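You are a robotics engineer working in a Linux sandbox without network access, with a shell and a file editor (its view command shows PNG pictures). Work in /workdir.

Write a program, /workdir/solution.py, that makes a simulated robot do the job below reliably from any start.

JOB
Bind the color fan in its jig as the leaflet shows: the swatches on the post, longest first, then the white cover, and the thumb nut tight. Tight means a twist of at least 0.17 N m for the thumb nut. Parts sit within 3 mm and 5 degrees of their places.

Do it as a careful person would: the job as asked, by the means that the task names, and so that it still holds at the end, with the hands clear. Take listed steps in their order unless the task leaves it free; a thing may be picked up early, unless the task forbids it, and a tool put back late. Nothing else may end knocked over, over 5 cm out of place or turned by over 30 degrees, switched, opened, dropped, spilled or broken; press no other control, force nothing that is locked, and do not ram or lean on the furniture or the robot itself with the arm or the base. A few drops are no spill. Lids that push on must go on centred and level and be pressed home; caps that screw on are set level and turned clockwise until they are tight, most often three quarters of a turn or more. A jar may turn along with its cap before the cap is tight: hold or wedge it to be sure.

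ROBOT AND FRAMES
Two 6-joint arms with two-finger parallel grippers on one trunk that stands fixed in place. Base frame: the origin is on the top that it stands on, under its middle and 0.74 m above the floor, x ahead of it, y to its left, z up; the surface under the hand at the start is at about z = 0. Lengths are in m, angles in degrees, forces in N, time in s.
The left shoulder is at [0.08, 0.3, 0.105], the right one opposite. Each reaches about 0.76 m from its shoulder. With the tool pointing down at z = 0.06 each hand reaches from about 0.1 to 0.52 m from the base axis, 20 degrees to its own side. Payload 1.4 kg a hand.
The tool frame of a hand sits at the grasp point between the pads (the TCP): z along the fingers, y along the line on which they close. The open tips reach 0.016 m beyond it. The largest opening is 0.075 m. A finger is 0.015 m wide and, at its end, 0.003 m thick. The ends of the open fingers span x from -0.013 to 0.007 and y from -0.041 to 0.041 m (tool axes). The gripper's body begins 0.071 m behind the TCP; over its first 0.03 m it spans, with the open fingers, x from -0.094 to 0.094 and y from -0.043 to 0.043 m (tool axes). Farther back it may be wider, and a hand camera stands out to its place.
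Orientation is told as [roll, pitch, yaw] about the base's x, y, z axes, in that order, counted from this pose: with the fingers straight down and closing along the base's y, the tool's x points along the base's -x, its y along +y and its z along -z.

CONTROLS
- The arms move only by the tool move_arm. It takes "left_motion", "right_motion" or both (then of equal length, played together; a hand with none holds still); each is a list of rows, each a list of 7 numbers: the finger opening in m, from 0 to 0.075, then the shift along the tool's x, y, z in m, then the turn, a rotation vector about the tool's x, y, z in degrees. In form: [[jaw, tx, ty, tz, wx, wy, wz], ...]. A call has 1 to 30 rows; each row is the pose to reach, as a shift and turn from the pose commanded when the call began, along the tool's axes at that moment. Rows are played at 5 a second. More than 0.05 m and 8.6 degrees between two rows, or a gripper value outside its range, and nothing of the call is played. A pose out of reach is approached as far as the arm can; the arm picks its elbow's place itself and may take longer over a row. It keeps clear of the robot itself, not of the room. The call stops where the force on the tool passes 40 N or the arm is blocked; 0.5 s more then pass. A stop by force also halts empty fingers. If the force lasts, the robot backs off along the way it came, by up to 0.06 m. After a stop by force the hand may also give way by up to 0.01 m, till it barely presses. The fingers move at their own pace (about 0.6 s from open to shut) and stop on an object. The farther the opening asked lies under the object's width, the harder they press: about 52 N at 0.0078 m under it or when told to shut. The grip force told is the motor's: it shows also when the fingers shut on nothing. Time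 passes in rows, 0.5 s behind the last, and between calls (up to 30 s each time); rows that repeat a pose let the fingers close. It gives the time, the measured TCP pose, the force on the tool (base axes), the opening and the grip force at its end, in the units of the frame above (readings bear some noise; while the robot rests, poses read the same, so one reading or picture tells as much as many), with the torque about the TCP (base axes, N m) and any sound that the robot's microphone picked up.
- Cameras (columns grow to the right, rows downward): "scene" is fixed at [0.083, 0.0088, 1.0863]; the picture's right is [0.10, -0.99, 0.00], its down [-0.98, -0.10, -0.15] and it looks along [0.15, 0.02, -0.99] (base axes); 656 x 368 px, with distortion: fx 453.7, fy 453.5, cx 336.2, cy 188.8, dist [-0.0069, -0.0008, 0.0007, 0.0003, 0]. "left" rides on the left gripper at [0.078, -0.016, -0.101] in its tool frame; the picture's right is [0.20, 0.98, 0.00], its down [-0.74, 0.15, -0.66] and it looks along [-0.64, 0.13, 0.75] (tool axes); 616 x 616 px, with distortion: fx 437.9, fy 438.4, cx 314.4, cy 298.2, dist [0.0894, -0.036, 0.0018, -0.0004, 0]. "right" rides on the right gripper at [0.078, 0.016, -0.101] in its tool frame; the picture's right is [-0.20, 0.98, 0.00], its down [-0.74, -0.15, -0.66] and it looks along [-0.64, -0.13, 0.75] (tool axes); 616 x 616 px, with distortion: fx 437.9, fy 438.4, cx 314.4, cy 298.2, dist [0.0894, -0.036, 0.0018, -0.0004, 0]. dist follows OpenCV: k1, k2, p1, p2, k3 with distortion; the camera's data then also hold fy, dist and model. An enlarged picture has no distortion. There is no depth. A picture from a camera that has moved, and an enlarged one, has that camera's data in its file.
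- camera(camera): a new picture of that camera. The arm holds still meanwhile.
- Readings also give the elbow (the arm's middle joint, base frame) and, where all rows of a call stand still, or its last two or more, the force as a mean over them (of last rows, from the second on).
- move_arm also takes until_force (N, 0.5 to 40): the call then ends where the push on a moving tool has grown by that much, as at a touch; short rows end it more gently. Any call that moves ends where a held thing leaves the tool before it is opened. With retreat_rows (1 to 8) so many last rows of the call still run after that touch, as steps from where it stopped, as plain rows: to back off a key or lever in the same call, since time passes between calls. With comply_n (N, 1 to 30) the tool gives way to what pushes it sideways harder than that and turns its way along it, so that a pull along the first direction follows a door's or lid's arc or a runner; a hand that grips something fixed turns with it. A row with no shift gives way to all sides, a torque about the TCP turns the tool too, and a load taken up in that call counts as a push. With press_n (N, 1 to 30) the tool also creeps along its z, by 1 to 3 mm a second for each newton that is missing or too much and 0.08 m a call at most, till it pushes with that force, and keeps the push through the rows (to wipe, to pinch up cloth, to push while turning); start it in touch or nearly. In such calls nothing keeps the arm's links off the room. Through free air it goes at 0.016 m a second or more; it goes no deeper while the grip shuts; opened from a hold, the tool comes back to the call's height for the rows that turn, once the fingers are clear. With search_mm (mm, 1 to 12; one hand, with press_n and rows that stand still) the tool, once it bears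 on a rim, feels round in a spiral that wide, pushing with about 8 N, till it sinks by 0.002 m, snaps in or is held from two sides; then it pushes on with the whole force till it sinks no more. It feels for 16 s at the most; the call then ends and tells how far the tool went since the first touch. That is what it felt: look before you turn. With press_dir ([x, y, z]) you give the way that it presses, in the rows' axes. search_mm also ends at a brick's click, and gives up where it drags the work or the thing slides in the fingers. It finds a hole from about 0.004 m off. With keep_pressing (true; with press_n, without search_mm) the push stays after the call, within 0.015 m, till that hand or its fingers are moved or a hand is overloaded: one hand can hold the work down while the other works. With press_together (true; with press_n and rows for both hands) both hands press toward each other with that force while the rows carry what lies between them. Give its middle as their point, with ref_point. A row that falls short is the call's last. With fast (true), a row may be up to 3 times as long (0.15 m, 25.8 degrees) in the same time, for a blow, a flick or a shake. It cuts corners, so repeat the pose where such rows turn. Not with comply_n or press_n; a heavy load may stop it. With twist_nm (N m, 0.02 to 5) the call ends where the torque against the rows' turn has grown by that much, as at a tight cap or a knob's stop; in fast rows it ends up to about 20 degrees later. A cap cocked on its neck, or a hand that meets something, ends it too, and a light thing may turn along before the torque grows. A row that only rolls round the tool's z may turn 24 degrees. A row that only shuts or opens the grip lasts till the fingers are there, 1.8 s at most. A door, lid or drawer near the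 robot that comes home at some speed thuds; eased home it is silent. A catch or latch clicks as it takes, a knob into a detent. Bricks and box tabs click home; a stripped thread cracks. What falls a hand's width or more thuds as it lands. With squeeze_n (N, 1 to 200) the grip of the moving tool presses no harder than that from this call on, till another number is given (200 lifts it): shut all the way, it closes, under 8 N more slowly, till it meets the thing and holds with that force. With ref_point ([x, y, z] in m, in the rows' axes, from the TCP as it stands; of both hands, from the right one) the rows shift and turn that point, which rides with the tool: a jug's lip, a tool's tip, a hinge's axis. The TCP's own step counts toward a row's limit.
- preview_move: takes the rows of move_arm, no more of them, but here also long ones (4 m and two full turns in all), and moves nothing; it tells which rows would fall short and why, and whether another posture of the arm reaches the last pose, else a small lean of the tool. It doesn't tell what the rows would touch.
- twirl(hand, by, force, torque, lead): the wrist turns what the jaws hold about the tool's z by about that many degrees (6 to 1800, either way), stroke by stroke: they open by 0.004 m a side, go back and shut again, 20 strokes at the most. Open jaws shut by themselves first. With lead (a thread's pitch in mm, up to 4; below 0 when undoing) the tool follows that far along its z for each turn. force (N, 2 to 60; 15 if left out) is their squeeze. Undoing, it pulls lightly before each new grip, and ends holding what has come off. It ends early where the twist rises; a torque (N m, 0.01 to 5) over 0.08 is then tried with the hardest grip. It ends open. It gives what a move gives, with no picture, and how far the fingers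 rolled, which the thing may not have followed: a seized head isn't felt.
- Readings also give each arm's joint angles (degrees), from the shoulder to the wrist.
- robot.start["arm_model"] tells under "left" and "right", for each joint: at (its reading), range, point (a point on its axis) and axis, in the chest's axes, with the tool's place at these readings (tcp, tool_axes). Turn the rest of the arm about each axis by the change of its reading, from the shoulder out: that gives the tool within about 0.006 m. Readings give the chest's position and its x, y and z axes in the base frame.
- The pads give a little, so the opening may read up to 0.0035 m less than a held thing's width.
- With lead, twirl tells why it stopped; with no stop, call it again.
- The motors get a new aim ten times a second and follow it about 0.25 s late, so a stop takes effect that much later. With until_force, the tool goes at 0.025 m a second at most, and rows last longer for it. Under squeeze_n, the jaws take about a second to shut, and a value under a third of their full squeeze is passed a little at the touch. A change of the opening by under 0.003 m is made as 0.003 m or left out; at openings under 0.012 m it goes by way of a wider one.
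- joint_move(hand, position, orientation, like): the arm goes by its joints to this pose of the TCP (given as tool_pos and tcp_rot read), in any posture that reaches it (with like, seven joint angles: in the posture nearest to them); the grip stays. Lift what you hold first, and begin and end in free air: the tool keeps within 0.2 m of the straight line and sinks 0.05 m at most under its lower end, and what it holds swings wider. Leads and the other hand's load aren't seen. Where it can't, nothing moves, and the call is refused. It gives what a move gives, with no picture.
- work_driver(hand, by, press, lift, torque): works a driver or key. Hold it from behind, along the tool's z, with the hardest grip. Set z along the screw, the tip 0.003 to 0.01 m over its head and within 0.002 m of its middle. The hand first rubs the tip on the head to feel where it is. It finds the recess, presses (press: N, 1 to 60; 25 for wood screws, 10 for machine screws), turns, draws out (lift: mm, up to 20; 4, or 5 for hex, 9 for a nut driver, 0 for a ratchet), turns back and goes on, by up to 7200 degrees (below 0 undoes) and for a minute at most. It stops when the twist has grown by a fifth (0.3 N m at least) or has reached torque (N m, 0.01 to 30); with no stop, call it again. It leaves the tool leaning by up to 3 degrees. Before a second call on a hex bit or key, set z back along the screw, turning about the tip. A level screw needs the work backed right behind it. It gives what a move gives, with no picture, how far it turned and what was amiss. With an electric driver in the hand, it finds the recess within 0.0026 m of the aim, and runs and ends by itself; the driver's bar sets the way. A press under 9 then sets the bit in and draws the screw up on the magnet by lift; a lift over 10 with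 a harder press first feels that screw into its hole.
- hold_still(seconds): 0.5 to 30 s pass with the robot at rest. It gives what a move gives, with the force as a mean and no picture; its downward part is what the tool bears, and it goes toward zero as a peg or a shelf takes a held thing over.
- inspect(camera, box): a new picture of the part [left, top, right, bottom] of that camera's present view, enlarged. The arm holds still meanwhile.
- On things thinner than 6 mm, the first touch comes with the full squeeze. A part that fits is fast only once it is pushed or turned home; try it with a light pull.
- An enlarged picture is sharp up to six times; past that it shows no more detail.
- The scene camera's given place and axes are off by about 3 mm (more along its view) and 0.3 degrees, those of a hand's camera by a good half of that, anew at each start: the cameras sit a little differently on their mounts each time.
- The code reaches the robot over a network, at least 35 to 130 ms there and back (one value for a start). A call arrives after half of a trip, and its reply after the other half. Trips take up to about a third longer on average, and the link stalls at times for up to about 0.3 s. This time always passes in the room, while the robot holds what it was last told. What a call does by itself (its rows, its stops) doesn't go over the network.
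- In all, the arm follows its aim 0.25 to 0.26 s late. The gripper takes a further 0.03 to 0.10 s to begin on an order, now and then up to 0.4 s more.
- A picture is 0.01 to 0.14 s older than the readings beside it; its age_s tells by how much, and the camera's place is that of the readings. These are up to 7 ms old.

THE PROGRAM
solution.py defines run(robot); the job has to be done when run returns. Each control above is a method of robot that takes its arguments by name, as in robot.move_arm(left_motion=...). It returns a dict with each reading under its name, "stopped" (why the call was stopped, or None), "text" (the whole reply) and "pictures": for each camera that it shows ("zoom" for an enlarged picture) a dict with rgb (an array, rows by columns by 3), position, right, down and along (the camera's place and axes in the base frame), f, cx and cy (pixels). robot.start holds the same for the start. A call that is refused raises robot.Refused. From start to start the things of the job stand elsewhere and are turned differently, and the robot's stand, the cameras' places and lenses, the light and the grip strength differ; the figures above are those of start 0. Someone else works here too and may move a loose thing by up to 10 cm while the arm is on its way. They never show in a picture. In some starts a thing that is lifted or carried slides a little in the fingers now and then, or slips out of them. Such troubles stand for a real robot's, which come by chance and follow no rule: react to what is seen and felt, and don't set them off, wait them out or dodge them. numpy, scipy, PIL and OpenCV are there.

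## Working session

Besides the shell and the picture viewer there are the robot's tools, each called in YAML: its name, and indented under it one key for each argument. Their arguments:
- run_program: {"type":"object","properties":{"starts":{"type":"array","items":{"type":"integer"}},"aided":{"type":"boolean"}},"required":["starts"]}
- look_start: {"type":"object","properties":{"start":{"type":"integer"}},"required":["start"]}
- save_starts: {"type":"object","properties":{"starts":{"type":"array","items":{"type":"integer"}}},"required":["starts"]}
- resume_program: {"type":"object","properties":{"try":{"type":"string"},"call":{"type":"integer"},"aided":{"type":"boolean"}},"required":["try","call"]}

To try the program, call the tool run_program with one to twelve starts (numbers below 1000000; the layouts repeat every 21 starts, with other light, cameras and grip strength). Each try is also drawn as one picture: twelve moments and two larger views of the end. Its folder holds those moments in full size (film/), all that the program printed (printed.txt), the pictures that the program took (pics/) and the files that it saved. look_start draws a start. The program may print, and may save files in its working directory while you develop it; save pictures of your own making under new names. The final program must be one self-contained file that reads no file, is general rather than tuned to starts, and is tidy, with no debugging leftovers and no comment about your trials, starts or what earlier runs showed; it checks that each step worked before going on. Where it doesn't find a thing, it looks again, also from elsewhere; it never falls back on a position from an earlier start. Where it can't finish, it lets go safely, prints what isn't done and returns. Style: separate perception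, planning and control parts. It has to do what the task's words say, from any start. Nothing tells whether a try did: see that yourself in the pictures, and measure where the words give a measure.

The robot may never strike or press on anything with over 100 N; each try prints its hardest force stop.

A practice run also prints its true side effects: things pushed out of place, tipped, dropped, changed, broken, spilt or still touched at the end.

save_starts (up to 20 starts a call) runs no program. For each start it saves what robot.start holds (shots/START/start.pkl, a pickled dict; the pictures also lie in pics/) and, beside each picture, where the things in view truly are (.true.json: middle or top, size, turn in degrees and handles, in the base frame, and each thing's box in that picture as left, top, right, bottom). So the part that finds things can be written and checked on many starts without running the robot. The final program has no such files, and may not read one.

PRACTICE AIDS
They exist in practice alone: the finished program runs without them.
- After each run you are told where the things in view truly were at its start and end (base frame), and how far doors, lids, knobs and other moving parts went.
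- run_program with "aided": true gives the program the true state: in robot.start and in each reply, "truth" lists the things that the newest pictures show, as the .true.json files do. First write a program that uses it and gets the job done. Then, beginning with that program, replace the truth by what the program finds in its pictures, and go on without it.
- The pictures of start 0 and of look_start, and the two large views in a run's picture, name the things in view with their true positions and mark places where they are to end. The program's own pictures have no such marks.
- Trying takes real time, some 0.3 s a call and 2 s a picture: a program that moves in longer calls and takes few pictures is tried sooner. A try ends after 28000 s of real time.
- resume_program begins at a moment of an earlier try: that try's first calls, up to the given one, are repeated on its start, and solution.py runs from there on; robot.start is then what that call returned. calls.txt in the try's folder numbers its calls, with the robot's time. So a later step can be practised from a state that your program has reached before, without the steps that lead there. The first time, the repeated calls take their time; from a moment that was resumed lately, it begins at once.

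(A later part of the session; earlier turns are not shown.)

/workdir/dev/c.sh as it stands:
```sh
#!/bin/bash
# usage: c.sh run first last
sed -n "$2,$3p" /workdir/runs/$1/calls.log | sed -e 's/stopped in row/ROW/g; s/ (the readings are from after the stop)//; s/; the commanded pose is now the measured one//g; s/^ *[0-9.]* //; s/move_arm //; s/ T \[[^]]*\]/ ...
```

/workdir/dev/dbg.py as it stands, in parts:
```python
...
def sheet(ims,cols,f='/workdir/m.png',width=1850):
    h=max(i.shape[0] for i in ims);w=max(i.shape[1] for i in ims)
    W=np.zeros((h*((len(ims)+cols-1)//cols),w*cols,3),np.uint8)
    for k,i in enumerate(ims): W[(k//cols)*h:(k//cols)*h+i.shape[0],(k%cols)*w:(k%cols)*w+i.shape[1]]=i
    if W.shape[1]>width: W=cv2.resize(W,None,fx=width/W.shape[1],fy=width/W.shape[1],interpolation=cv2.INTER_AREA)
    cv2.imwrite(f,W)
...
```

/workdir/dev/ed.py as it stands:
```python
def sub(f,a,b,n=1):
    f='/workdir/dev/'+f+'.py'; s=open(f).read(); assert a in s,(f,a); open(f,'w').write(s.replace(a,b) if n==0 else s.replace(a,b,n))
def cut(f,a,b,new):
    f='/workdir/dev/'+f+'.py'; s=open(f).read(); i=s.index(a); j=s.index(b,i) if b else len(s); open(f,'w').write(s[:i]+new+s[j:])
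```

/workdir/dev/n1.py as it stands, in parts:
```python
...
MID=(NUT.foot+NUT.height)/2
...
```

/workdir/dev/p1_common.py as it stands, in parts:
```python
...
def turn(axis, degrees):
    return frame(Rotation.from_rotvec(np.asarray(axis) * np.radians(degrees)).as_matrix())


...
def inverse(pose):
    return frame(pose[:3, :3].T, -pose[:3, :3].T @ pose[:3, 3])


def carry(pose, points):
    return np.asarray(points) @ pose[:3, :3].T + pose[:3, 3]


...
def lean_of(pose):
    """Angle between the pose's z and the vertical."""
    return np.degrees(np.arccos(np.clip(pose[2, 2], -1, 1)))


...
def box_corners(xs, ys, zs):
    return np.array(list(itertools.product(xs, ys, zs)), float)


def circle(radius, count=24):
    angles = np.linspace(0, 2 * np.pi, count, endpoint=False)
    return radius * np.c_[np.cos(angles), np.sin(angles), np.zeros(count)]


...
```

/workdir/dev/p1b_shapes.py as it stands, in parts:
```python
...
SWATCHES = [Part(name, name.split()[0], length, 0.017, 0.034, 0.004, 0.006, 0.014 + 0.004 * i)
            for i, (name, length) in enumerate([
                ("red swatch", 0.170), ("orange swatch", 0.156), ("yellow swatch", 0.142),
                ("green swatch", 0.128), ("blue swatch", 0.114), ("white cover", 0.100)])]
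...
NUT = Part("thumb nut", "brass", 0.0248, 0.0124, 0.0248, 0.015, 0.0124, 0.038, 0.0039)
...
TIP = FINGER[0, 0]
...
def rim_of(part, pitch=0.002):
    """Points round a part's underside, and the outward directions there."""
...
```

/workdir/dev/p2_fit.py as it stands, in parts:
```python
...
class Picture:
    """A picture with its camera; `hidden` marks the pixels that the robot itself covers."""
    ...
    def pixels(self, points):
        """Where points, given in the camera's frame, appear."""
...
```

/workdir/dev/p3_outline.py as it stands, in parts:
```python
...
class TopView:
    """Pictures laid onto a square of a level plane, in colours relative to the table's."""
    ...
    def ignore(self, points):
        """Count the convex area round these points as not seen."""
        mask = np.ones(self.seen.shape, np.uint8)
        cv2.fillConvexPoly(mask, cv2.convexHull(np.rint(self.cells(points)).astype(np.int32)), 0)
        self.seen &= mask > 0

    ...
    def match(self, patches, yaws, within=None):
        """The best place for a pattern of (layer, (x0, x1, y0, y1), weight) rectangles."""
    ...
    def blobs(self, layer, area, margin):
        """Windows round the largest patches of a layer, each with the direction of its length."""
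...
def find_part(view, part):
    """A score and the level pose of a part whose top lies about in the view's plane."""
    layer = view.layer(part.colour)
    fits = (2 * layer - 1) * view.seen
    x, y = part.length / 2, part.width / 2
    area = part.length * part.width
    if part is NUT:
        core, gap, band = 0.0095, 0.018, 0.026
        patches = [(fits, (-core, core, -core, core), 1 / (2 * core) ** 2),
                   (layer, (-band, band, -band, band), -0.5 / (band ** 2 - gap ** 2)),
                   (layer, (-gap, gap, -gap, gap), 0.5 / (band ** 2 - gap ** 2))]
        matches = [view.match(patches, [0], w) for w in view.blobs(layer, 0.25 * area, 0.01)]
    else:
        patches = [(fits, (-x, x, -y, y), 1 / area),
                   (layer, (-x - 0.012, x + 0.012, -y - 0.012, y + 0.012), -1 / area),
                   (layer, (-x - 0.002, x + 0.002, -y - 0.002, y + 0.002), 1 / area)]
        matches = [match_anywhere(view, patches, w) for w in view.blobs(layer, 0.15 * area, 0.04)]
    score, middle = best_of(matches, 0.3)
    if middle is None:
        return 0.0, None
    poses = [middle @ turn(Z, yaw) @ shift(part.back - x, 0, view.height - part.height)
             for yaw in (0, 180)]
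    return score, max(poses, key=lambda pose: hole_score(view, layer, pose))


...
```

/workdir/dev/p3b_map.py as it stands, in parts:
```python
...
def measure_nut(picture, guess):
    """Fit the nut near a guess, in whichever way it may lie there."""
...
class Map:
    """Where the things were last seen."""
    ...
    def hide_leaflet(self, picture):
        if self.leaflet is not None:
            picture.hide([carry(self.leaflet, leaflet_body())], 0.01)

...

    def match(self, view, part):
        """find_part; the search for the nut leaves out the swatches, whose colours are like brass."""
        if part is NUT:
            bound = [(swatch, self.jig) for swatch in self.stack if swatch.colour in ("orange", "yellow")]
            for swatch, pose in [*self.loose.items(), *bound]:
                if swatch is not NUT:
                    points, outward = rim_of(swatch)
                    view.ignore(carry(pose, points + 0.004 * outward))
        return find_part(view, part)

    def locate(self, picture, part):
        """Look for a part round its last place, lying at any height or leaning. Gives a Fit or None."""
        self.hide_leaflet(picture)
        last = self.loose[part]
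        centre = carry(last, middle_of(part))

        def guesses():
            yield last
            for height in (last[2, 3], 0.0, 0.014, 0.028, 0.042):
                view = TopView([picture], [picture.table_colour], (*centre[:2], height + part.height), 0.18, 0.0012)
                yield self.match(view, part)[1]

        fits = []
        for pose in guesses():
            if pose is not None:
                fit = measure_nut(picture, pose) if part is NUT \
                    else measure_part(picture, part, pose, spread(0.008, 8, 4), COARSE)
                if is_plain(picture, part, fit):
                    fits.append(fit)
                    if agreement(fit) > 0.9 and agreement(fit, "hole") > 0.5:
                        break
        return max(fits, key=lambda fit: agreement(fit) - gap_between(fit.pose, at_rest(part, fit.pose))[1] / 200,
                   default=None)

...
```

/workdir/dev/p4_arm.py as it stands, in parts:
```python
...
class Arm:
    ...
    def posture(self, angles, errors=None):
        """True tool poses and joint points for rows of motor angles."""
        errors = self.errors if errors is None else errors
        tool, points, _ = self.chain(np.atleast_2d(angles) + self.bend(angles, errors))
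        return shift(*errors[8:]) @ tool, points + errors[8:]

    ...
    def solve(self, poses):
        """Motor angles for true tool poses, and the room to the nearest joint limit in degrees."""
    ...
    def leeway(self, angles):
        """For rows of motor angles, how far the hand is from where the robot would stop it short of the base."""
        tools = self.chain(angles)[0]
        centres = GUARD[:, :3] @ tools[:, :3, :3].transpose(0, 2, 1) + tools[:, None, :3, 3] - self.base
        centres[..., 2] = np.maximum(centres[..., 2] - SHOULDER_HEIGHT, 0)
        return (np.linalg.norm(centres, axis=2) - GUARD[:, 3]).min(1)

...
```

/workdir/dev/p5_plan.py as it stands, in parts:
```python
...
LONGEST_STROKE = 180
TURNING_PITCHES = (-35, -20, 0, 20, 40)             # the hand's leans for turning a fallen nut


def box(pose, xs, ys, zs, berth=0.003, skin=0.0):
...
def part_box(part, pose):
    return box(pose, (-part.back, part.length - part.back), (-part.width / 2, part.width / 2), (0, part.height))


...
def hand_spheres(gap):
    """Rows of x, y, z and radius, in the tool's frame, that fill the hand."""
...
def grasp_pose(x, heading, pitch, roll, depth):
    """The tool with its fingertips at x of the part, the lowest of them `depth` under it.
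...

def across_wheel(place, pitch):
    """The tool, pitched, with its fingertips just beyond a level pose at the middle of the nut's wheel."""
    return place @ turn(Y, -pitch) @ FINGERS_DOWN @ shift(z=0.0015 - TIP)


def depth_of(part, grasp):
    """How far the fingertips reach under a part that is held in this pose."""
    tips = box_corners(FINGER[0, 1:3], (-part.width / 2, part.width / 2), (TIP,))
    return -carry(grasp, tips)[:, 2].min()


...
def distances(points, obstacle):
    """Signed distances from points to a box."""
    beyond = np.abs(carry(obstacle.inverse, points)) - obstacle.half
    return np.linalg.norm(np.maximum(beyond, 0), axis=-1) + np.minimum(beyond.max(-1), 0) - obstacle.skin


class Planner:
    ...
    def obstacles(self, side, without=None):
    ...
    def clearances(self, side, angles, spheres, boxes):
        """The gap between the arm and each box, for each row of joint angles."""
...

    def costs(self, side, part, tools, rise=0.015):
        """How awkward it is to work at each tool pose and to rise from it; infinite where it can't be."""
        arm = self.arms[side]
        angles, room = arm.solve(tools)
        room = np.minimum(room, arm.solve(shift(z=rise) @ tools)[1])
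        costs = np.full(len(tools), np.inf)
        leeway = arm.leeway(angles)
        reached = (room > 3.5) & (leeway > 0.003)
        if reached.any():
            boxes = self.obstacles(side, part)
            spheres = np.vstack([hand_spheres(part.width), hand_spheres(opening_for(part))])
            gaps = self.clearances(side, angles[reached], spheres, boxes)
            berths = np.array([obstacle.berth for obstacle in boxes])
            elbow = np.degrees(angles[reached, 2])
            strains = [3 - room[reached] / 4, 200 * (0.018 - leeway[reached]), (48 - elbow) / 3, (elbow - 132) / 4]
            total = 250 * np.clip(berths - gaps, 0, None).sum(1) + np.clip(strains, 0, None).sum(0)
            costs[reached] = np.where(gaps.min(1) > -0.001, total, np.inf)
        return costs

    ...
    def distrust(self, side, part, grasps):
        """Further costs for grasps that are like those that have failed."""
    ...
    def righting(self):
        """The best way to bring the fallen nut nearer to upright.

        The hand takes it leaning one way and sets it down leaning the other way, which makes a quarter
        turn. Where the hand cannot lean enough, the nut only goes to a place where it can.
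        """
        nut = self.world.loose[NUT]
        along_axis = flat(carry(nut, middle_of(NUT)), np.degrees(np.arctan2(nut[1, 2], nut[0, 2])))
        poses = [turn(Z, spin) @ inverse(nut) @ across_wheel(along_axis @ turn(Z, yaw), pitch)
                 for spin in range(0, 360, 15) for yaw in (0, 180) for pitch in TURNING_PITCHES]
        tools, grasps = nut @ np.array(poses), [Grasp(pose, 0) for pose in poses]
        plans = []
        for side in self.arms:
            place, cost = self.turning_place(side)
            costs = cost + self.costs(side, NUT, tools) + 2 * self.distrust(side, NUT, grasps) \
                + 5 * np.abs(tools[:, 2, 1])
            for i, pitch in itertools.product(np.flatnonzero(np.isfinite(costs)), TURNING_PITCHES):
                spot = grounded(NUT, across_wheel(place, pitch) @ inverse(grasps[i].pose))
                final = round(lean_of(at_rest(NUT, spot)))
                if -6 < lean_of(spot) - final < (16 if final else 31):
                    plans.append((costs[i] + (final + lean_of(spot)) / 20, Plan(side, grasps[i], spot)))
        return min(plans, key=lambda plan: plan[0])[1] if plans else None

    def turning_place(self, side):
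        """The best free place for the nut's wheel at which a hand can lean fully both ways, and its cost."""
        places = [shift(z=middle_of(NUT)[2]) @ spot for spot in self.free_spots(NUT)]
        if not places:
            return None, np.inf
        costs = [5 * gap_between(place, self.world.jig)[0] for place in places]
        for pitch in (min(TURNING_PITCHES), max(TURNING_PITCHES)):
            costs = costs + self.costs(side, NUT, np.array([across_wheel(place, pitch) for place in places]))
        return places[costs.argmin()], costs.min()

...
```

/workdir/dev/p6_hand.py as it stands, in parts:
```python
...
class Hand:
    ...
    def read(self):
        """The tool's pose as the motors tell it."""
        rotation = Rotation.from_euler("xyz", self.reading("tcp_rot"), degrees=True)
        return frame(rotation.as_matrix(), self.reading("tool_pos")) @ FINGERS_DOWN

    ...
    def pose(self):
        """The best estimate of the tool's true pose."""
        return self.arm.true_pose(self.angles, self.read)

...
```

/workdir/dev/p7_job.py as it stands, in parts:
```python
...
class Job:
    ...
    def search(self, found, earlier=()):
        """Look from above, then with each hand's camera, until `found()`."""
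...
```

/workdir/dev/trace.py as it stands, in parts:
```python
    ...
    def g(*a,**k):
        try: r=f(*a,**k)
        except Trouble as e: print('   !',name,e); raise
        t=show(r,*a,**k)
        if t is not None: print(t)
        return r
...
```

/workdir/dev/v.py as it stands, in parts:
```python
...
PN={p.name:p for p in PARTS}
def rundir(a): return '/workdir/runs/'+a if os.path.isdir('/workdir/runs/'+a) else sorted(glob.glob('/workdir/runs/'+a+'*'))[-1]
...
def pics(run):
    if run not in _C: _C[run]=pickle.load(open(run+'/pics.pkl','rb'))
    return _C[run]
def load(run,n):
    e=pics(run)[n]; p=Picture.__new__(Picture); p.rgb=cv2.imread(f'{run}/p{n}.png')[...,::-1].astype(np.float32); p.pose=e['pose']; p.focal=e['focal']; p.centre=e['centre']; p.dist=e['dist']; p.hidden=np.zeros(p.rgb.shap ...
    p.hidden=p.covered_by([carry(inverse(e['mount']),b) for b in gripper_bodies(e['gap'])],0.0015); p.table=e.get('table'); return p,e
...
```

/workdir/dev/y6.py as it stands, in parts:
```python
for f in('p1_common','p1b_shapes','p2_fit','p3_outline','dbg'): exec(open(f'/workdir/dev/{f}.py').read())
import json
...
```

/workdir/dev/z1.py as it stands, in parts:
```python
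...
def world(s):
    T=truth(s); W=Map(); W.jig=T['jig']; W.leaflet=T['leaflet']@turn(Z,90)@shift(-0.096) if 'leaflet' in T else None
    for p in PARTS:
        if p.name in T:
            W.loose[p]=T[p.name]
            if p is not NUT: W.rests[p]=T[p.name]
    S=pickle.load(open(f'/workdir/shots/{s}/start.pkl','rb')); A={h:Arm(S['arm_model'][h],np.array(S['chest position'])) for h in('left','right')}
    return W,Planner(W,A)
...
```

View /workdir/m.png

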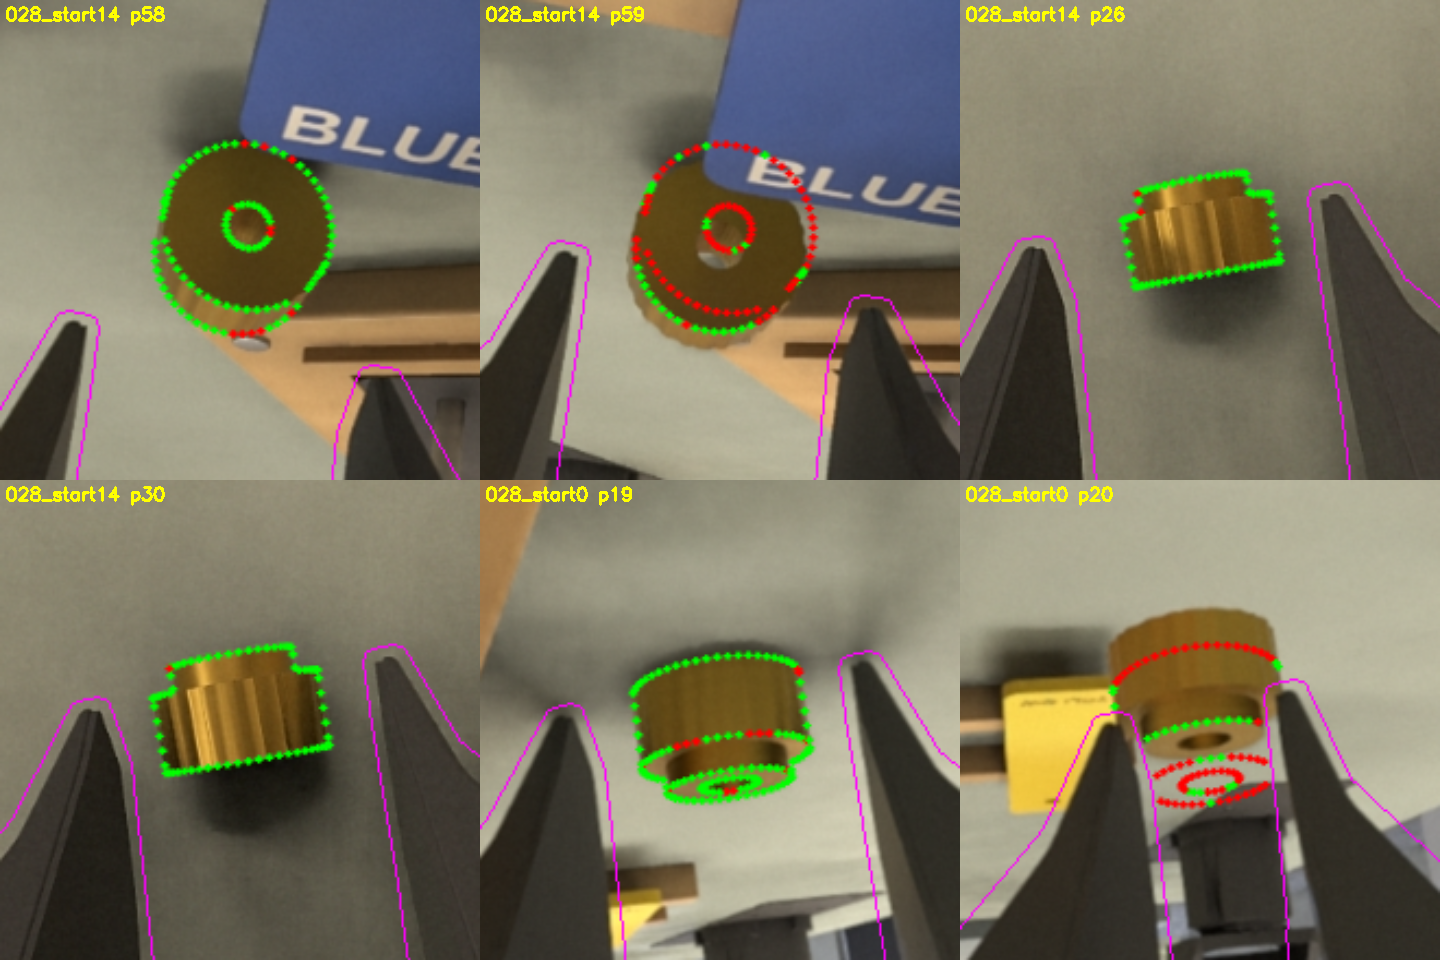

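```bash
cd /workdir; dev/c.sh 028_start14 85 101 | grep -v camera | cut -c1-190; cat > /tmp/a.py <<'EOF'
exec(open('/workdir/dev/n1.py').read().split("if __name__=='__main__':\n    run=")[0])
run=rundir('028_start14')
for n in (26,27,28,31):
    p,e=load(run,n); pose=[v for k,v in e['fits'] if k=='thumb nut'][-1]; T=p.pose@inverse(e['mount']); print(n,(inverse(pose)@T).round(3)[:3].tolist(), 'tips z',carry(T,TIP*Z).round(4), 'nut axes',pose[:3,:3].round(2).tolist())
EOF
python /tmp/a.py
```

```text
85 136.4 r 30x jaw 41 [33.8, -0.2, 22.2] [103.7, 5.4, -145.7]  -> [248.2, -115.8, 86.4] [1.9, 35.1, -56.5] F [-3.2, 0.0, -0.1] q [15.6, 5.7, 120.9, 63.5, 56.1, 69.6] 40.6 0.0  
88 144.0 r 7x jaw 41 [-5.3, -14.4, 46.5] [-1.2, 0.2, 2.3]  -> [225.8, -105.3, 44.5] [1.4, 35.3, -59.8] F [3.7, 0.1, -0.8] q [19.0, 4.3, 133.1, 48.8, 55.2, 77.3] 40.6 0.0  
90 145.7 r 5x jaw 41 [-5.6, 0.2, 11.9] [0.2, -0.0, -0.5]  -> [226.1, -102.7, 34.5] [2.2, 35.4, -58.8] F [0.0, 0.3, 0.8] q [19.4, 5.9, 134.2, 45.5, 54.9, 77.2] 40.6 0.1  
92 147.2 r 4x jaw 41 [-5.5, -1.5, 9.3] [0.3, -0.2, 0.2]  -> [225.0, -102.3, 25.9] [2.1, 35.4, -58.9] F [-0.7, -2.5, 4.4] q [19.7, 7.0, 135.4, 43.1, 54.9, 77.5] 40.5 0.1  
94 148.0 r 1x jaw 41 [-1.4, -0.1, 2.2] [0.3, -0.1, 0.0]  -> [225.0, -102.1, 25.5] [1.8, 35.1, -59.2] F [-2.2, -3.2, 6.6] q [19.8, 7.0, 135.4, 43.1, 55.2, 77.9] 40.5 0.0  
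96 149.0 r 1x jaw 41 [-1.2, -0.3, 1.7] [0.2, 0.1, -0.1]  -> [225.2, -101.8, 25.6] [1.5, 35.2, -59.3] F [-0.5, -3.8, 11.3] q [19.9, 7.3, 135.0, 43.5, 55.2, 77.8] 40.3 0.2  
98 149.9 r 1x jaw 41 [-1.5, -0.4, 2.2] [0.0, 0.1, -0.1]  -> [225.3, -101.8, 25.5] [1.5, 35.2, -59.2] F [-3.1, -3.4, 11.4] q [19.9, 7.3, 135.0, 43.5, 55.2, 77.7] 40.3 0.2  
100 150.8 r 1x jaw 41 [-1.5, -0.4, 2.1] [-0.0, 0.2, -0.1]  -> [225.4, -102.0, 26.3] [1.9, 35.9, -58.9] F [-2.8, -3.4, 14.6] q [19.5, 7.4, 135.1, 43.4, 54.5, 77.2] 40.3 0.0  
101 152.9 r 8x jaw 41 [15.8, 3.5, -25.4] [-1.2, 0.5, 0.3]  -> [226.2, -103.3, 40.7] [2.1, 35.9, -59.1] F [2.1, 0.5, 0.9] q [19.1, 5.2, 133.6, 47.1, 54.5, 77.0] 40.6 0.1  
26 [[-0.49, 0.508, 0.708, -0.029], [0.299, 0.861, -0.411, 0.016], [-0.819, 0.01, -0.574, 0.021]] tips z [ 0.2182 -0.0973  0.0327] nut axes [[0.45, 0.76, 0.47], [0.24, 0.41, -0.88], [-0.86, 0.51, 0.0]]
27 [[-0.5, 0.499, 0.708, -0.019], [0.289, 0.867, -0.407, 0.013], [-0.816, 0.001, -0.578, 0.019]] tips z [ 0.2186 -0.0947  0.0227] nut axes [[0.45, 0.76, 0.47], [0.23, 0.41, -0.88], [-0.86, 0.51, 0.0]]
28 [[-0.497, 0.501, 0.709, -0.013], [0.291, 0.866, -0.408, 0.007], [-0.818, 0.004, -0.576, 0.018]] tips z [ 0.2176 -0.0943  0.014 ] nut axes [[0.45, 0.76, 0.47], [0.24, 0.41, -0.88], [-0.86, 0.51, 0.0]]
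31 [[-0.491, 0.508, 0.708, -0.012], [0.291, 0.862, -0.416, 0.008], [-0.821, 0.002, -0.57, 0.018]] tips z [ 0.2178 -0.0939  0.0136] nut axes [[0.45, 0.76, 0.47], [0.24, 0.41, -0.88], [-0.86, 0.51, -0.0]]
```

```bash
cd /workdir; python - <<'EOF'
import pickle,re,glob,numpy as np
S=pickle.load(open('shots/14/start.pkl','rb')); print(S['arm_model']['right']['range'])
Q=[]
for f in glob.glob('runs/02*/calls.log'):
    for l in open(f):
        m=re.search(r' q \[([^\]]*)\]',l)
        if m: Q.append([float(a) for a in m.group(1).split(',')]+[f.split('/')[1],l.split()[1]])
e=np.array([q[2] for q in Q]); print(len(e),np.sort(e)[-40:])
for q in sorted(Q,key=lambda q:-q[2])[:8]: print(q)
EOF
```

```text
[[-148.0, 173.0], [-88.0, 118.0], [0.0, 0.0], [2.0, 175.0], [-88.0, 88.0], [2.0, 178.0], [-118.0, 118.0]]
8840 [141.1 141.2 141.2 141.3 141.3 141.4 141.4 141.4 141.4 141.5 141.5 141.5
 141.9 141.9 141.9 141.9 142.2 142.3 142.6 143.  143.  143.2 143.2 143.3
 143.5 144.  144.  144.  144.6 144.7 144.9 145.  145.4 145.6 145.9 146.
 146.5 146.7 148.  148.2]
[-18.9, -24.6, 148.2, 52.3, 102.2, -107.2, '022_start6', '227']
[-18.9, -24.6, 148.0, 52.5, 101.9, -107.3, '022_start6', '225']
[-21.9, -25.5, 146.7, 59.6, 92.0, -102.4, '022_start16', '212']
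[-22.3, -25.2, 146.5, 59.7, 91.6, -102.8, '022_start16', '210']
[-19.6, -24.8, 146.0, 55.1, 101.9, -107.9, '022_start6', '223']
[-19.0, -25.9, 145.9, 56.3, 102.2, -107.5, '022_start6', '228']
[42.3, -24.7, 145.6, 52.6, 82.9, -50.6, '022_start2', '101']
[42.1, -24.7, 145.4, 52.6, 82.8, -50.8, '022_start2', '99']
```

```bash
cd /workdir; cat > /tmp/a.py <<'EOF'
exec(open('/workdir/dev/z4.py').read().split("def explain")[0])
W,P=world(14); e=pickle.load(open('/workdir/runs/028_start14/pics.pkl','rb'))[31]; T=e['pose']@inverse(e['mount'])
q=P.arms['right'].solve([T])[0]; sp=hand_spheres(0.041); B=P.obstacles('right',NUT); g=P.clearances('right',q,sp,B)[0]
for i in np.argsort(g)[:6]: print(i,'%.1f'%(g[i]*1e3),inverse(B[i].inverse)[:3,3].round(3),B[i].half.round(3))
print(np.degrees(q),P.arms['right'].posture(q)[1].round(3),P.arms['right'].leeway(q))
print(carry(T,box_corners((-0.094,0.094),(-0.043,0.043),(-0.071,-0.101))).round(3))
EOF
python /tmp/a.py; ls runs/028_start14/film; python dev/v.py 028_start14 28r 31r
```

```text
6 8.3 [ 0.318 -0.1    0.007] [0.1   0.025 0.007]
0 10.2 [ 0.   0.  -0.5] [2.  2.  0.5]
5 10.5 [ 0.318 -0.1    0.005] [0.115 0.045 0.005]
8 21.9 [ 0.297 -0.097  0.022] [0.004 0.004 0.022]
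9 54.9 [ 0.34  -0.097  0.022] [0.004 0.004 0.022]
27 79.7 [ 0.284 -0.36   0.014] [0.05  0.017 0.002]
[[ 20.1804   6.2752 136.0388  44.336   55.534   80.5467]] [[[ 0.06  -0.3    0.064]
  [ 0.079 -0.293  0.105]
  [ 0.104 -0.284  0.368]
  [ 0.29  -0.215  0.212]
  [ 0.321 -0.204  0.134]
  [ 0.274 -0.2    0.109]]] [0.1035]
[[ 0.239 -0.226  0.031]
 [ 0.247 -0.241  0.056]
 [ 0.315 -0.186  0.031]
 [ 0.323 -0.201  0.056]
 [ 0.167 -0.09   0.139]
 [ 0.175 -0.105  0.163]
 [ 0.243 -0.049  0.139]
 [ 0.251 -0.064  0.163]]
00_0s.png
01_10s.png
02_38s.png
03_59s.png
04_83s.png
05_108s.png
06_144s.png
07_172s.png
08_223s.png
09_270s.png
10_333s.png
11_389s.png
```

View /workdir/runs/028_start14/film.png

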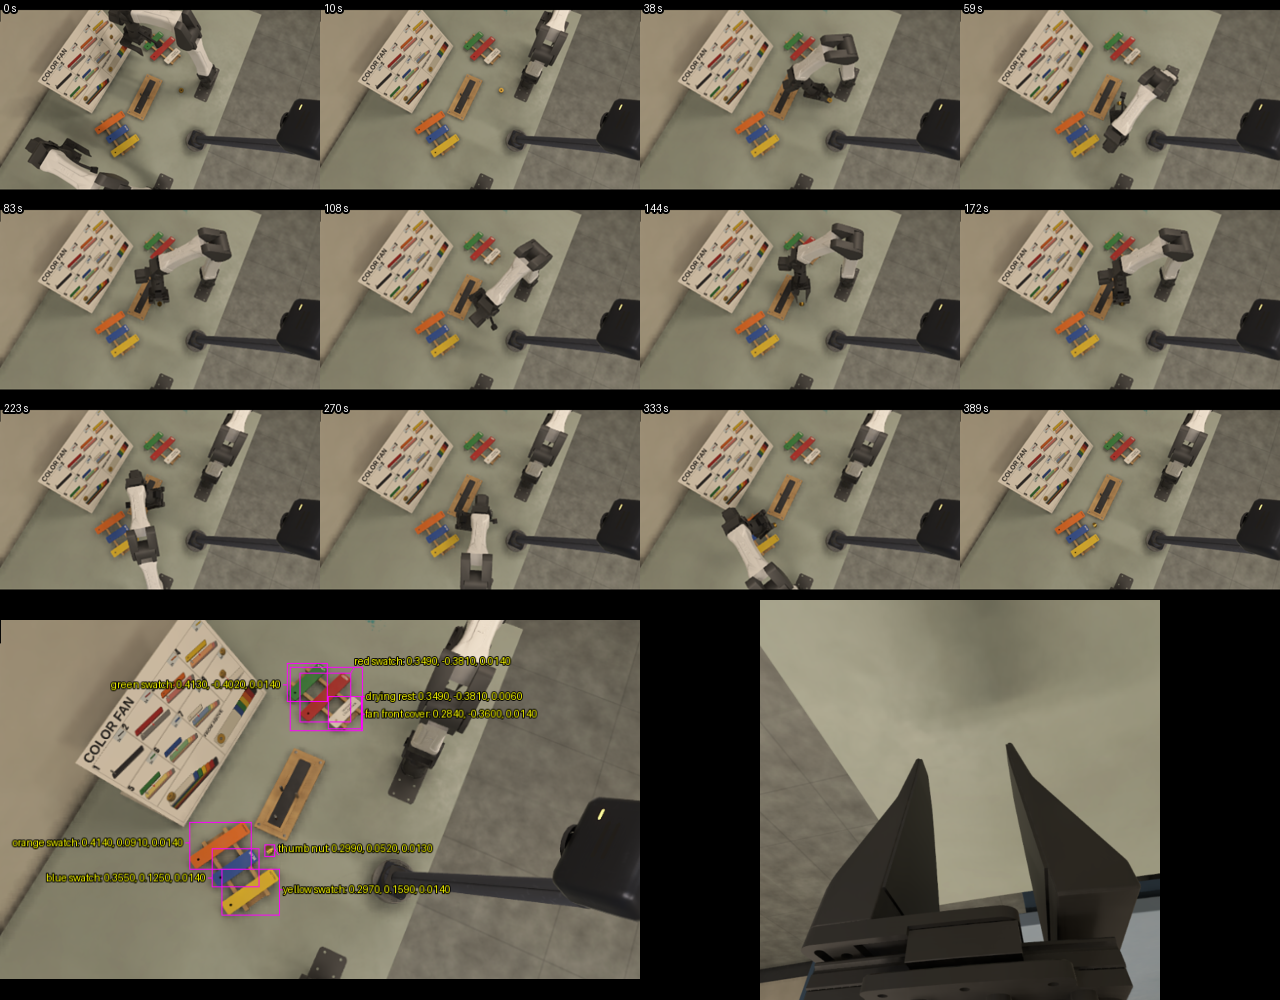

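```bash
cd /workdir/dev; cat > /tmp/e.py <<'EOF'
exec(open('/workdir/dev/ed.py').read())
cut('p5_plan','def across_wheel','def depth_of','''def across_wheel(place, pitch, depth=0.0047):
    """The pitched tool with the lowest corner of its fingertips under a level pose at the wheel's middle."""
    return place @ grasp_pose(0.0065 * np.sin(np.radians(pitch)), 0, pitch, 0, depth)


''')
sub('p5_plan','''def costs(self, side, part, tools, rise=0.015):''','''def costs(self, side, part, tools, rise=0.015, berth=0.0):''')
sub('p5_plan','''            berths = np.array([obstacle.berth for obstacle in boxes])
''','''            berths = np.array([boxes[0].berth] + [max(obstacle.berth, berth) for obstacle in boxes[1:]])
''')
sub('p5_plan','''TURNING_PITCHES = (-35, -20, 0, 20, 40)             # the hand's leans for turning a fallen nut
''','''TURNING_PITCHES = (-35, -20, 0, 20, 40)             # the hand's leans for turning a fallen nut
TURNING_BERTH = 0.02                                # leaning so far, its body comes down among the things
''')
sub('p5_plan','''        poses = [turn(Z, spin) @ inverse(nut) @ across_wheel(along_axis @ turn(Z, yaw), pitch)
''','''        depth = 0.0047 if lean_of(nut) > 135 else 0.007
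        poses = [turn(Z, spin) @ inverse(nut) @ across_wheel(along_axis @ turn(Z, yaw), pitch, depth)
''')
sub('p5_plan','''costs = cost + self.costs(side, NUT, tools) + 2 * self.distrust(side, NUT, grasps) \\
                + 5 * np.abs(tools[:, 2, 1])''','''costs = cost + self.costs(side, NUT, tools, berth=TURNING_BERTH) + 5 * np.abs(tools[:, 2, 1]) \\
                + 3 * self.distrust(side, NUT, grasps)''')
sub('p5_plan','''            costs = costs + self.costs(side, NUT, np.array([across_wheel(place, pitch) for place in places]))
''','''            tools = np.array([across_wheel(place, pitch, 0.007) for place in places])
            costs = costs + self.costs(side, NUT, tools, berth=TURNING_BERTH)
''')
EOF
python /tmp/e.py; python n3.py 17 0 14 1 6 9 | cut -c1-110; ls /workdir/runs/028_start14/pics | tail -5; grep -n "def obstacles" -A3 p5_plan.py
```

```text
17 l180 (426 -236) r 40>-35 l105 | r 40>-35 l15 | post r 6s
17 l90 (355 -303) r 40>-35 l15 | post r 3s
17 l90 (382 -270) r 40>-35 l15 | post r 3s
17 l180 (384 39) l 40>-35 l105 | l 40>-35 l15 | post r 6s
17 l90 (181 97) l -20>40 l30 | post r 3s
0 l180 (460 -61) r 40>-35 l105 | r 40>-35 l15 | post r 6s
0 l90 (459 -73) r 20>20 l90 | r -35>40 l15 | post r 6s
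0 l90 (495 -29) r 20>20 l90 | r 40>-35 l15 | post r 6s
0 l180 (242 -62) r 40>-35 l105 | r 40>-35 l15 | post r 6s
0 l90 (178 -38) r 40>-35 l15 | post r 3s
14 l180 (186 -233) r -35>40 l105 | r -35>40 l15 | post r 6s
14 l90 (166 -189) r 40>-35 l15 | post r 3s
14 l90 (139 -124) r -20>40 l30 | post r 3s
14 l180 (340 139) l 40>-35 l105 | l 40>-35 l15 | post r 6s
14 l90 (190 -64) r 20>20 l90 | r -35>40 l15 | post r 6s
1 l180 (142 22) l 40>-35 l105 | l 40>-35 l15 | post r 7s
1 l90 (93 24) l -34>-35 l90 | l 40>-35 l15 | post r 7s
1 l90 (116 14) l 40>40 l90 | l -35>40 l15 | post r 7s
1 l180 (301 53) l 40>-35 l105 | l 40>-35 l15 | post r 7s
1 l90 (155 -138) r 40>-35 l15 | post r 3s
6 l180 (200 -92) l 40>-35 l105 | r 40>-35 l15 | post r 4s
6 l90 (164 -115) r -19>40 l30 | post r 2s
6 l90 (188 -100) r -0>-0 l90 | r -35>40 l15 | post r 4s
6 l180 (394 3) r 40>-35 l105 | r 40>-35 l15 | post r 4s
6 l90 (316 8) l 40>-35 l15 | post r 2s
9 l180 (309 -1) r 40>-35 l105 | r 40>-35 l15 | post r 7s
9 l90 (353 26) r -34>40 l15 | post r 3s
9 l90 (346 -0) r -0>-0 l90 | r -35>40 l15 | post r 6s
9 l180 (297 -233) r 40>-35 l105 | r 40>-35 l15 | post r 7s
9 l90 (346 40) r 20>20 l90 | r -35>40 l15 | post r 7s
264_zoom.png
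266_left.json
266_left.png
268_left.json
268_left.png
114:    def obstacles(self, side, without=None):
115-        world, origin = self.world, np.eye(4)
116-        boxes = [box(origin, (-2, 2), (-2, 2), (-1, 0)), box(origin, (-0.06, 0.06), (-0.06, 0.06), (0, 1))]
117-        for name, arm in self.arms.items():
```

```bash
cd /workdir/dev; cat > /tmp/e.py <<'EOF'
exec(open('/workdir/dev/ed.py').read())
cut('p3_outline','''        core, gap, band = 0.0095''','''    else:
        patches = [(fits, (-x, x, -y, y)''','''        gap, band = 0.018, 0.026
        alone = [(layer, (-band, band, -band, band), -0.5 / (band ** 2 - gap ** 2)),
                 (layer, (-gap, gap, -gap, gap), 0.5 / (band ** 2 - gap ** 2))]
        cores = [(fits, (-0.0095, 0.0095, -half, half), 0.25 / 0.0095 / half) for half in (0.0095, 0.006)]
        matches = [view.match([core] + alone, range(0, 180, 30), window)  # lying flat, or on its rim
                   for core in cores for window in view.blobs(layer, 0.25 * area, 0.01)]
''')
EOF
cp p3_outline.py /tmp/p3_old.py; python /tmp/e.py; cat > n4.py <<'EOF'
exec(open('/workdir/dev/n1.py').read().split("if __name__=='__main__':\n    run=")[0])
new=find_part; G=dict(globals()); exec(open('/tmp/p3_old.py').read(),G); old=G['find_part']
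for name in ('028_start14','028_start0','028_start10','028_start21'):
    run=rundir(name); P=pics(run); rows=[]
    for n,e in enumerate(P):
        if e['region'] is None or e['part'] or n==0: continue
        q,_=load(run,n); pose=measure_nut(q,e['fits'][0][1]).pose; p,_=load(run,n-1); c=carry(pose,MID*Z)
        view=TopView([p],[p.table_colour],(*c[:2],0.015),0.06,0.0015); a,b=old(view,NUT),new(view,NUT)
        rows.append('l%d %.2f>%.2f'%(round(lean_of(pose)/90)*90,a[0],b[0]))
    print(name,' | '.join(sorted(rows)))
EOF
python n4.py; sed -n 1,25p y6.py | cut -c1-220
```

```text
028_start14 l0 0.53>0.78 | l0 0.83>0.83 | l0 0.92>0.94 | l0 0.97>0.98 | l180 0.89>0.97 | l180 0.91>0.97 | l180 0.93>0.97 | l90 0.50>0.76 | l90 0.56>0.97 | l90 0.77>0.82 | l90 0.80>0.94 | l90 0.80>0.95 | l90 0.83>0.96 | l90 0.84>0.93 | l90 0.85>0.94 | l90 0.85>0.97 | l90 0.86>0.97
028_start0 l0 0.80>0.93 | l0 0.83>0.96 | l0 0.84>0.84 | l0 0.85>0.85 | l0 0.95>0.98 | l0 0.95>1.00 | l0 0.95>1.00 | l0 0.96>0.97 | l0 0.96>1.00 | l0 0.97>1.00 | l0 0.97>1.00 | l180 0.92>0.99 | l180 0.92>1.00 | l90 0.45>0.82 | l90 0.46>0.89 | l90 0.82>0.90 | l90 0.82>0.92
028_start10 l0 0.80>0.94 | l0 0.81>0.94 | l0 0.84>0.84 | l0 0.84>0.84 | l0 0.84>0.94 | l0 0.95>0.99 | l0 0.95>0.99 | l0 0.95>1.00 | l0 0.96>0.99 | l0 0.96>1.00 | l180 0.89>0.98 | l90 0.39>0.72 | l90 0.41>0.77 | l90 0.48>0.87 | l90 0.54>0.92 | l90 0.83>0.88 | l90 0.83>0.88
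028_start21 l0 0.79>0.93 | l0 0.81>0.95 | l0 0.82>0.96 | l0 0.93>0.94 | l0 0.93>0.94 | l0 0.94>0.95 | l0 0.94>0.96 | l0 0.94>0.96 | l0 0.95>0.96 | l0 0.95>0.97 | l0 0.95>0.97 | l90 0.56>0.94 | l90 0.57>0.94
for f in('p1_common','p1b_shapes','p2_fit','p3_outline','dbg'): exec(open(f'/workdir/dev/{f}.py').read())
import json
def log(s): return pickle.load(open(f'/workdir/runs/00{6+s//10}_start{s}/log.pkl','rb'))
def truth(s):
    T={t['name']:t for t in json.load(open(f'/workdir/shots/{s}/pics/000_scene.true.json'))['things']}
    for e in log(s):
        for t in e['truth'] or []: T.setdefault(t['name'] if t['name']!='drying rest' else 'rest%d'%(t['centre'][1]>-0.2),t)
    out={}
    for p in PARTS:
        t=T.get('fan front cover' if p.colour=='white' else p.name)
        if t: out[p.name]=flat(t['centre'],t['yaw'])@shift(p.back-p.length/2,0,-p.height/2)
    t=T.get('fan back cover')
    if t: out['jig']=flat((*t['centre'][:2],0),t['yaw'])@shift(-0.075)
    t=T.get('fan leaflet')
    if t: out['leaflet']=flat((*t['centre'][:2],0),t['yaw'])
    return out
if __name__=='__main__':
  np.set_printoptions(precision=2)
  for s in range(20):
    T=truth(s); P=[Picture(e['pic']) for e in log(s) if e['tag']=='park']
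    def col(pts):
        c=[]
        for p in P:
            uv=p.pixels(carry(inverse(p.pose),pts)); c+=list(p.colours(uv)[p.shows(uv)])
        return np.median(c,0) if c else np.zeros(3)
```

```bash
cd /workdir/dev; cat > n5.py <<'EOF'
exec(open('/workdir/dev/n1.py').read().split("if __name__=='__main__':\n    run=")[0])
import json
from multiprocessing import Pool
G=dict(globals()); exec(open('/tmp/p3_old.py').read(),G); old=G['find_part']; new=find_part
def jp(f):
    d=json.load(open(f)); d['rgb']=cv2.imread(f[:-4]+'png')[...,::-1]; return Picture(d)
def one(name):
    run='/workdir/runs/'+name; S=pickle.load(open(run+'/states.pkl','rb')); calls=sorted(S); out=[]
    def wd(c):
        w=S[c]['world']; W=Map(); W.jig,W.leaflet=w['jig'],w['leaflet']; W.loose={PN[k]:v for k,v in w['loose'].items()}; W.stack=[PN[k] for k in w['stack']]; return W
    def rate(W,view,tag):
        if NUT in W.loose: view.ignore(W.loose[NUT][:3,3]+circle(0.035))
        b=W.match(view,NUT); a=old(view,NUT); out.append((b[0],a[0],name,tag,None if b[1] is None else (b[1][:2,3]*1e3).round().tolist()))
    W=wd(calls[0]); fs_=sorted(glob.glob(run+'/pics/*_scene.json'))
    k=int(os.path.basename(fs_[-1] if len(fs_)<3 else fs_[1])[:3]); Z_=[f for f in sorted(glob.glob(run+'/pics/*_zoom.json')) if k<int(os.path.basename(f)[:3])<=k+4]
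    ps=[jp(f) for f in Z_]; ps=[p for p in ps if p.pose[2,3]>0.6]
    for p in ps: W.hide_leaflet(p)
    if ps: rate(W,TopView(ps,[np.median([p.table_colour for p in ps],0)]*len(ps),(0.3,0,0.015),0.8,0.0015),'scene')
    for n,e in enumerate(pics(run)):
        if e['region'] is not None or e['part'] or e['stack']>5: continue
        if (e['pose']@inverse(e['mount']))[2,3]<0.07: continue
        W=wd(max(c for c in calls if c<=e['call'])); p,_=load(run,n); W.hide_leaflet(p); eye,ray=p.pose[:3,3],p.pose[:3,2]; c=eye+ray*eye[2]/max(-ray[2],0.7)
        rate(W,TopView([p],[p.table_colour],(*c[:2],0.015),0.3,0.0015),n)
    return out
names=[os.path.basename(d) for d in sorted(glob.glob('/workdir/runs/02[236]_*')) if os.path.exists(d+'/states.pkl')]
with Pool(2) as P: R=sum(P.map(one,names),[])
print(len(R),sum(r[3]=='scene' for r in R),'new>0.6',sum(r[0]>0.6 for r in R),'old>0.6',sum(r[1]>0.6 for r in R))
for r in sorted(R,key=lambda r:-r[0])[:22]: print('%.2f %.2f'%r[:2],*r[2:])
print('scene',sorted([(round(r[0],2),round(r[1],2)) for r in R if r[3]=='scene'])[-6:])
EOF
time python n5.py
```

```text
484 28 new>0.6 27 old>0.6 18
1.00 0.87 022_start15 53 [386.0, -100.0]
1.00 0.85 022_start15 52 [397.0, -97.0]
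1.00 0.95 026_start21 13 [449.0, -35.0]
0.98 0.89 026_start7 27 [237.0, 38.0]
0.97 0.77 022_start16 26 [171.0, -114.0]
0.96 0.83 022_start16 36 [174.0, -126.0]
0.96 0.71 026_start14 24 [174.0, -155.0]
0.96 0.85 026_start7 29 [240.0, 51.0]
0.94 0.77 026_start40 12 [252.0, -112.0]
0.92 0.61 026_start23 24 [181.0, 243.0]
0.92 0.65 022_start12 67 [383.0, -6.0]
0.89 0.52 023_start14 47 [326.0, 220.0]
0.87 0.51 023_start14 25 [326.0, 235.0]
0.86 0.68 022_start4 33 [270.0, 11.0]
0.82 0.80 022_start16 12 [321.0, 84.0]
0.81 0.64 022_start4 35 [270.0, 15.0]
0.81 0.64 022_start4 34 [270.0, 15.0]
0.80 0.60 023_start14 0 [321.0, 238.0]
0.76 0.65 026_start7 16 [233.0, 163.0]
0.74 0.45 026_start14 0 [288.0, 205.0]
0.71 0.46 026_start21 1 [454.0, -92.0]
0.68 0.58 022_start4 36 [257.0, 10.0]
scene [(0.0, 0.0), (0.0, 0.0), (0.0, 0.0), (0.0, 0.0), (0.46, 0.43), (0.53, 0.41)]
real	0m19.683s
user	0m32.474s
sys	0m2.524s
```

```bash
cd /workdir/dev; cat >> n5.py <<'EOF'
ims=[]
for r in sorted(R,key=lambda r:-r[0])[:21]:
    if r[3]=='scene': continue
    p,e=load('/workdir/runs/'+r[2],r[3]); im=p.rgb[...,::-1].astype(np.uint8).copy(); c=p.pixels(carry(inverse(p.pose),np.r_[np.array(r[4])/1e3,0.015])).astype(int)
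    cv2.circle(im,tuple(map(int,c)),45,(255,0,255),3); im=cv2.resize(im,(264,264)); cv2.putText(im,'%s p%d %.2f'%(r[2][:3]+r[2][9:],r[3],r[0]),(3,255),0,0.5,(0,255,255),1); ims.append(im)
sheet(ims,7)
EOF
python n5.py >/dev/null
```

```text
(no output)
```

View /workdir/m.png

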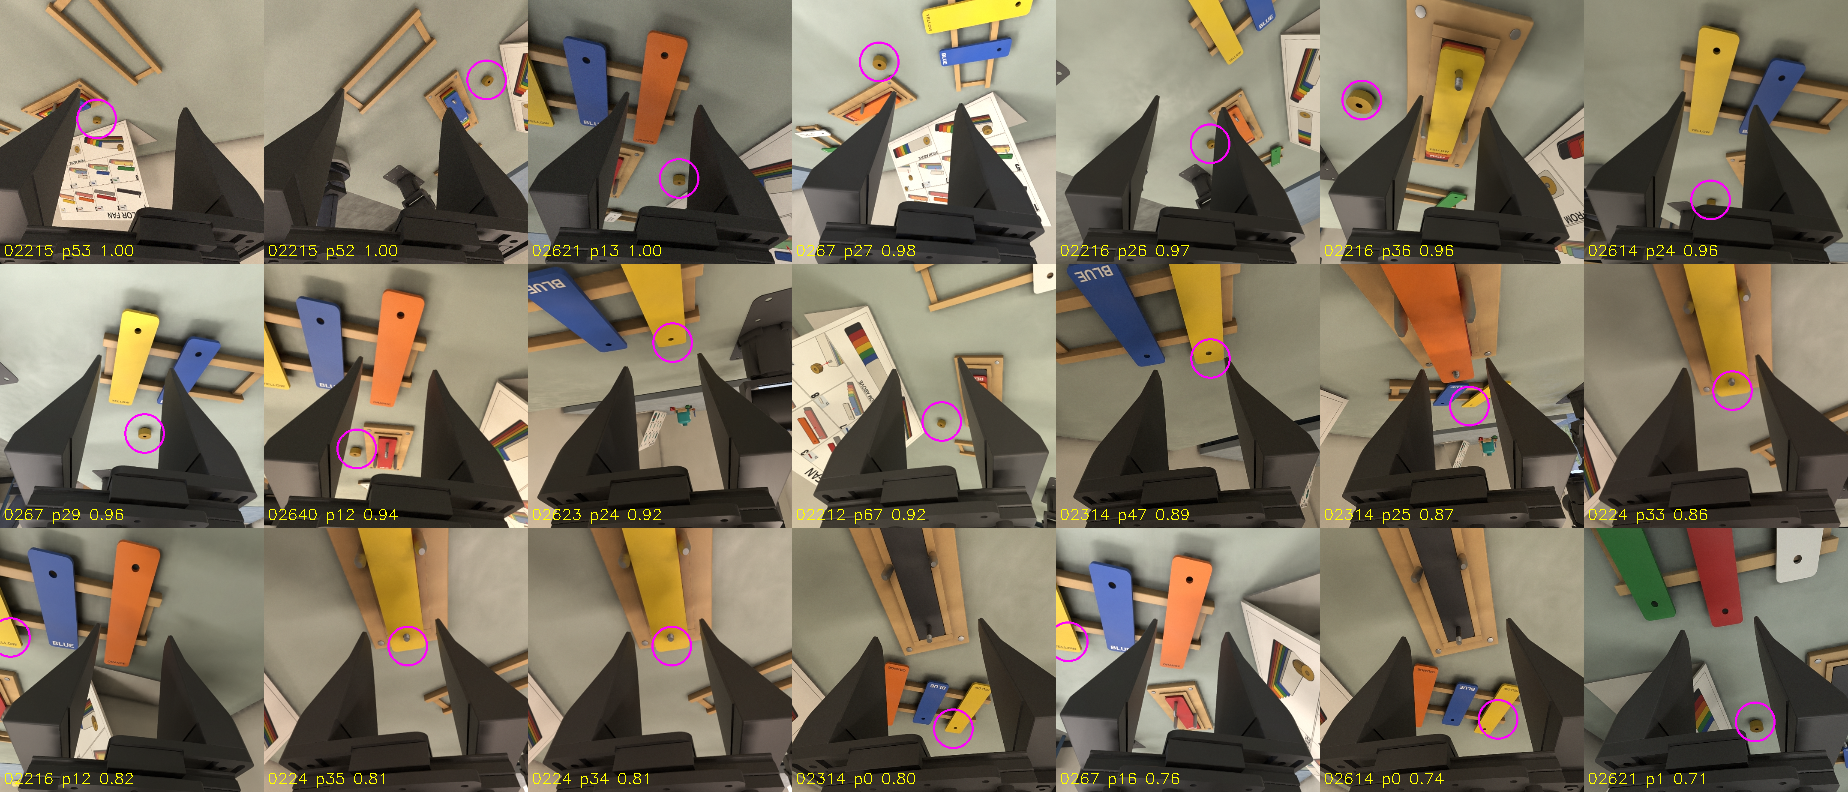

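```bash
cd /workdir/dev; cat > /tmp/e.py <<'EOF'
exec(open('/workdir/dev/ed.py').read())
cut('p3b_map','''    def match(self, view, part):''','''    def locate(''','''    def match(self, view, part):
        """find_part; the search for the nut leaves out the swatches whose colours are like brass."""
        if part is NUT:
            for swatch in (swatch for swatch in SWATCHES if swatch.colour in ("orange", "yellow")):
                pose, margin = (self.jig, 0.008) if swatch in self.stack else (self.loose.get(swatch), 0.022)
                if pose is not None:
                    points, outward = rim_of(swatch)
                    view.ignore(carry(pose, points + margin * outward))
        return find_part(view, part)

''')
EOF
python /tmp/e.py; sed -i 's/^        if NUT in W.loose: view.ignore.*/        old_=W.loose.pop(NUT,None); W.read_view(view); W.loose.pop(NUT,None)\n        if old_ is not None: view.ignore(old_[:3,3]+circle(0.035))/' n5.py; python n5.py | head -1; cat > /tmp/a.py <<'EOF'
exec(open('/workdir/dev/z1.py').read().split("if __name__=='__main__':\n  for s in map")[0].split("if __name__=='__main__':")[0])
o=[]
for s in range(20):
    W,P=world(s)
    if NUT in W.loose: o.append(min(distances(W.loose[NUT][None,:3,3]+0.014*Z,part_box(p,W.loose[p]))[0] for p in SWATCHES[1:3] if p in W.loose))
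print((np.array(o)*1e3).round())
EOF
python /tmp/a.py
```

```text
484 28 new>0.6 16 old>0.6 13
[139. 220. 162. 552. 175. 493. 175. 107.  92.  53. 100.  91.  55. 329. 306. 163. 236. 293.  73. 206.]
```

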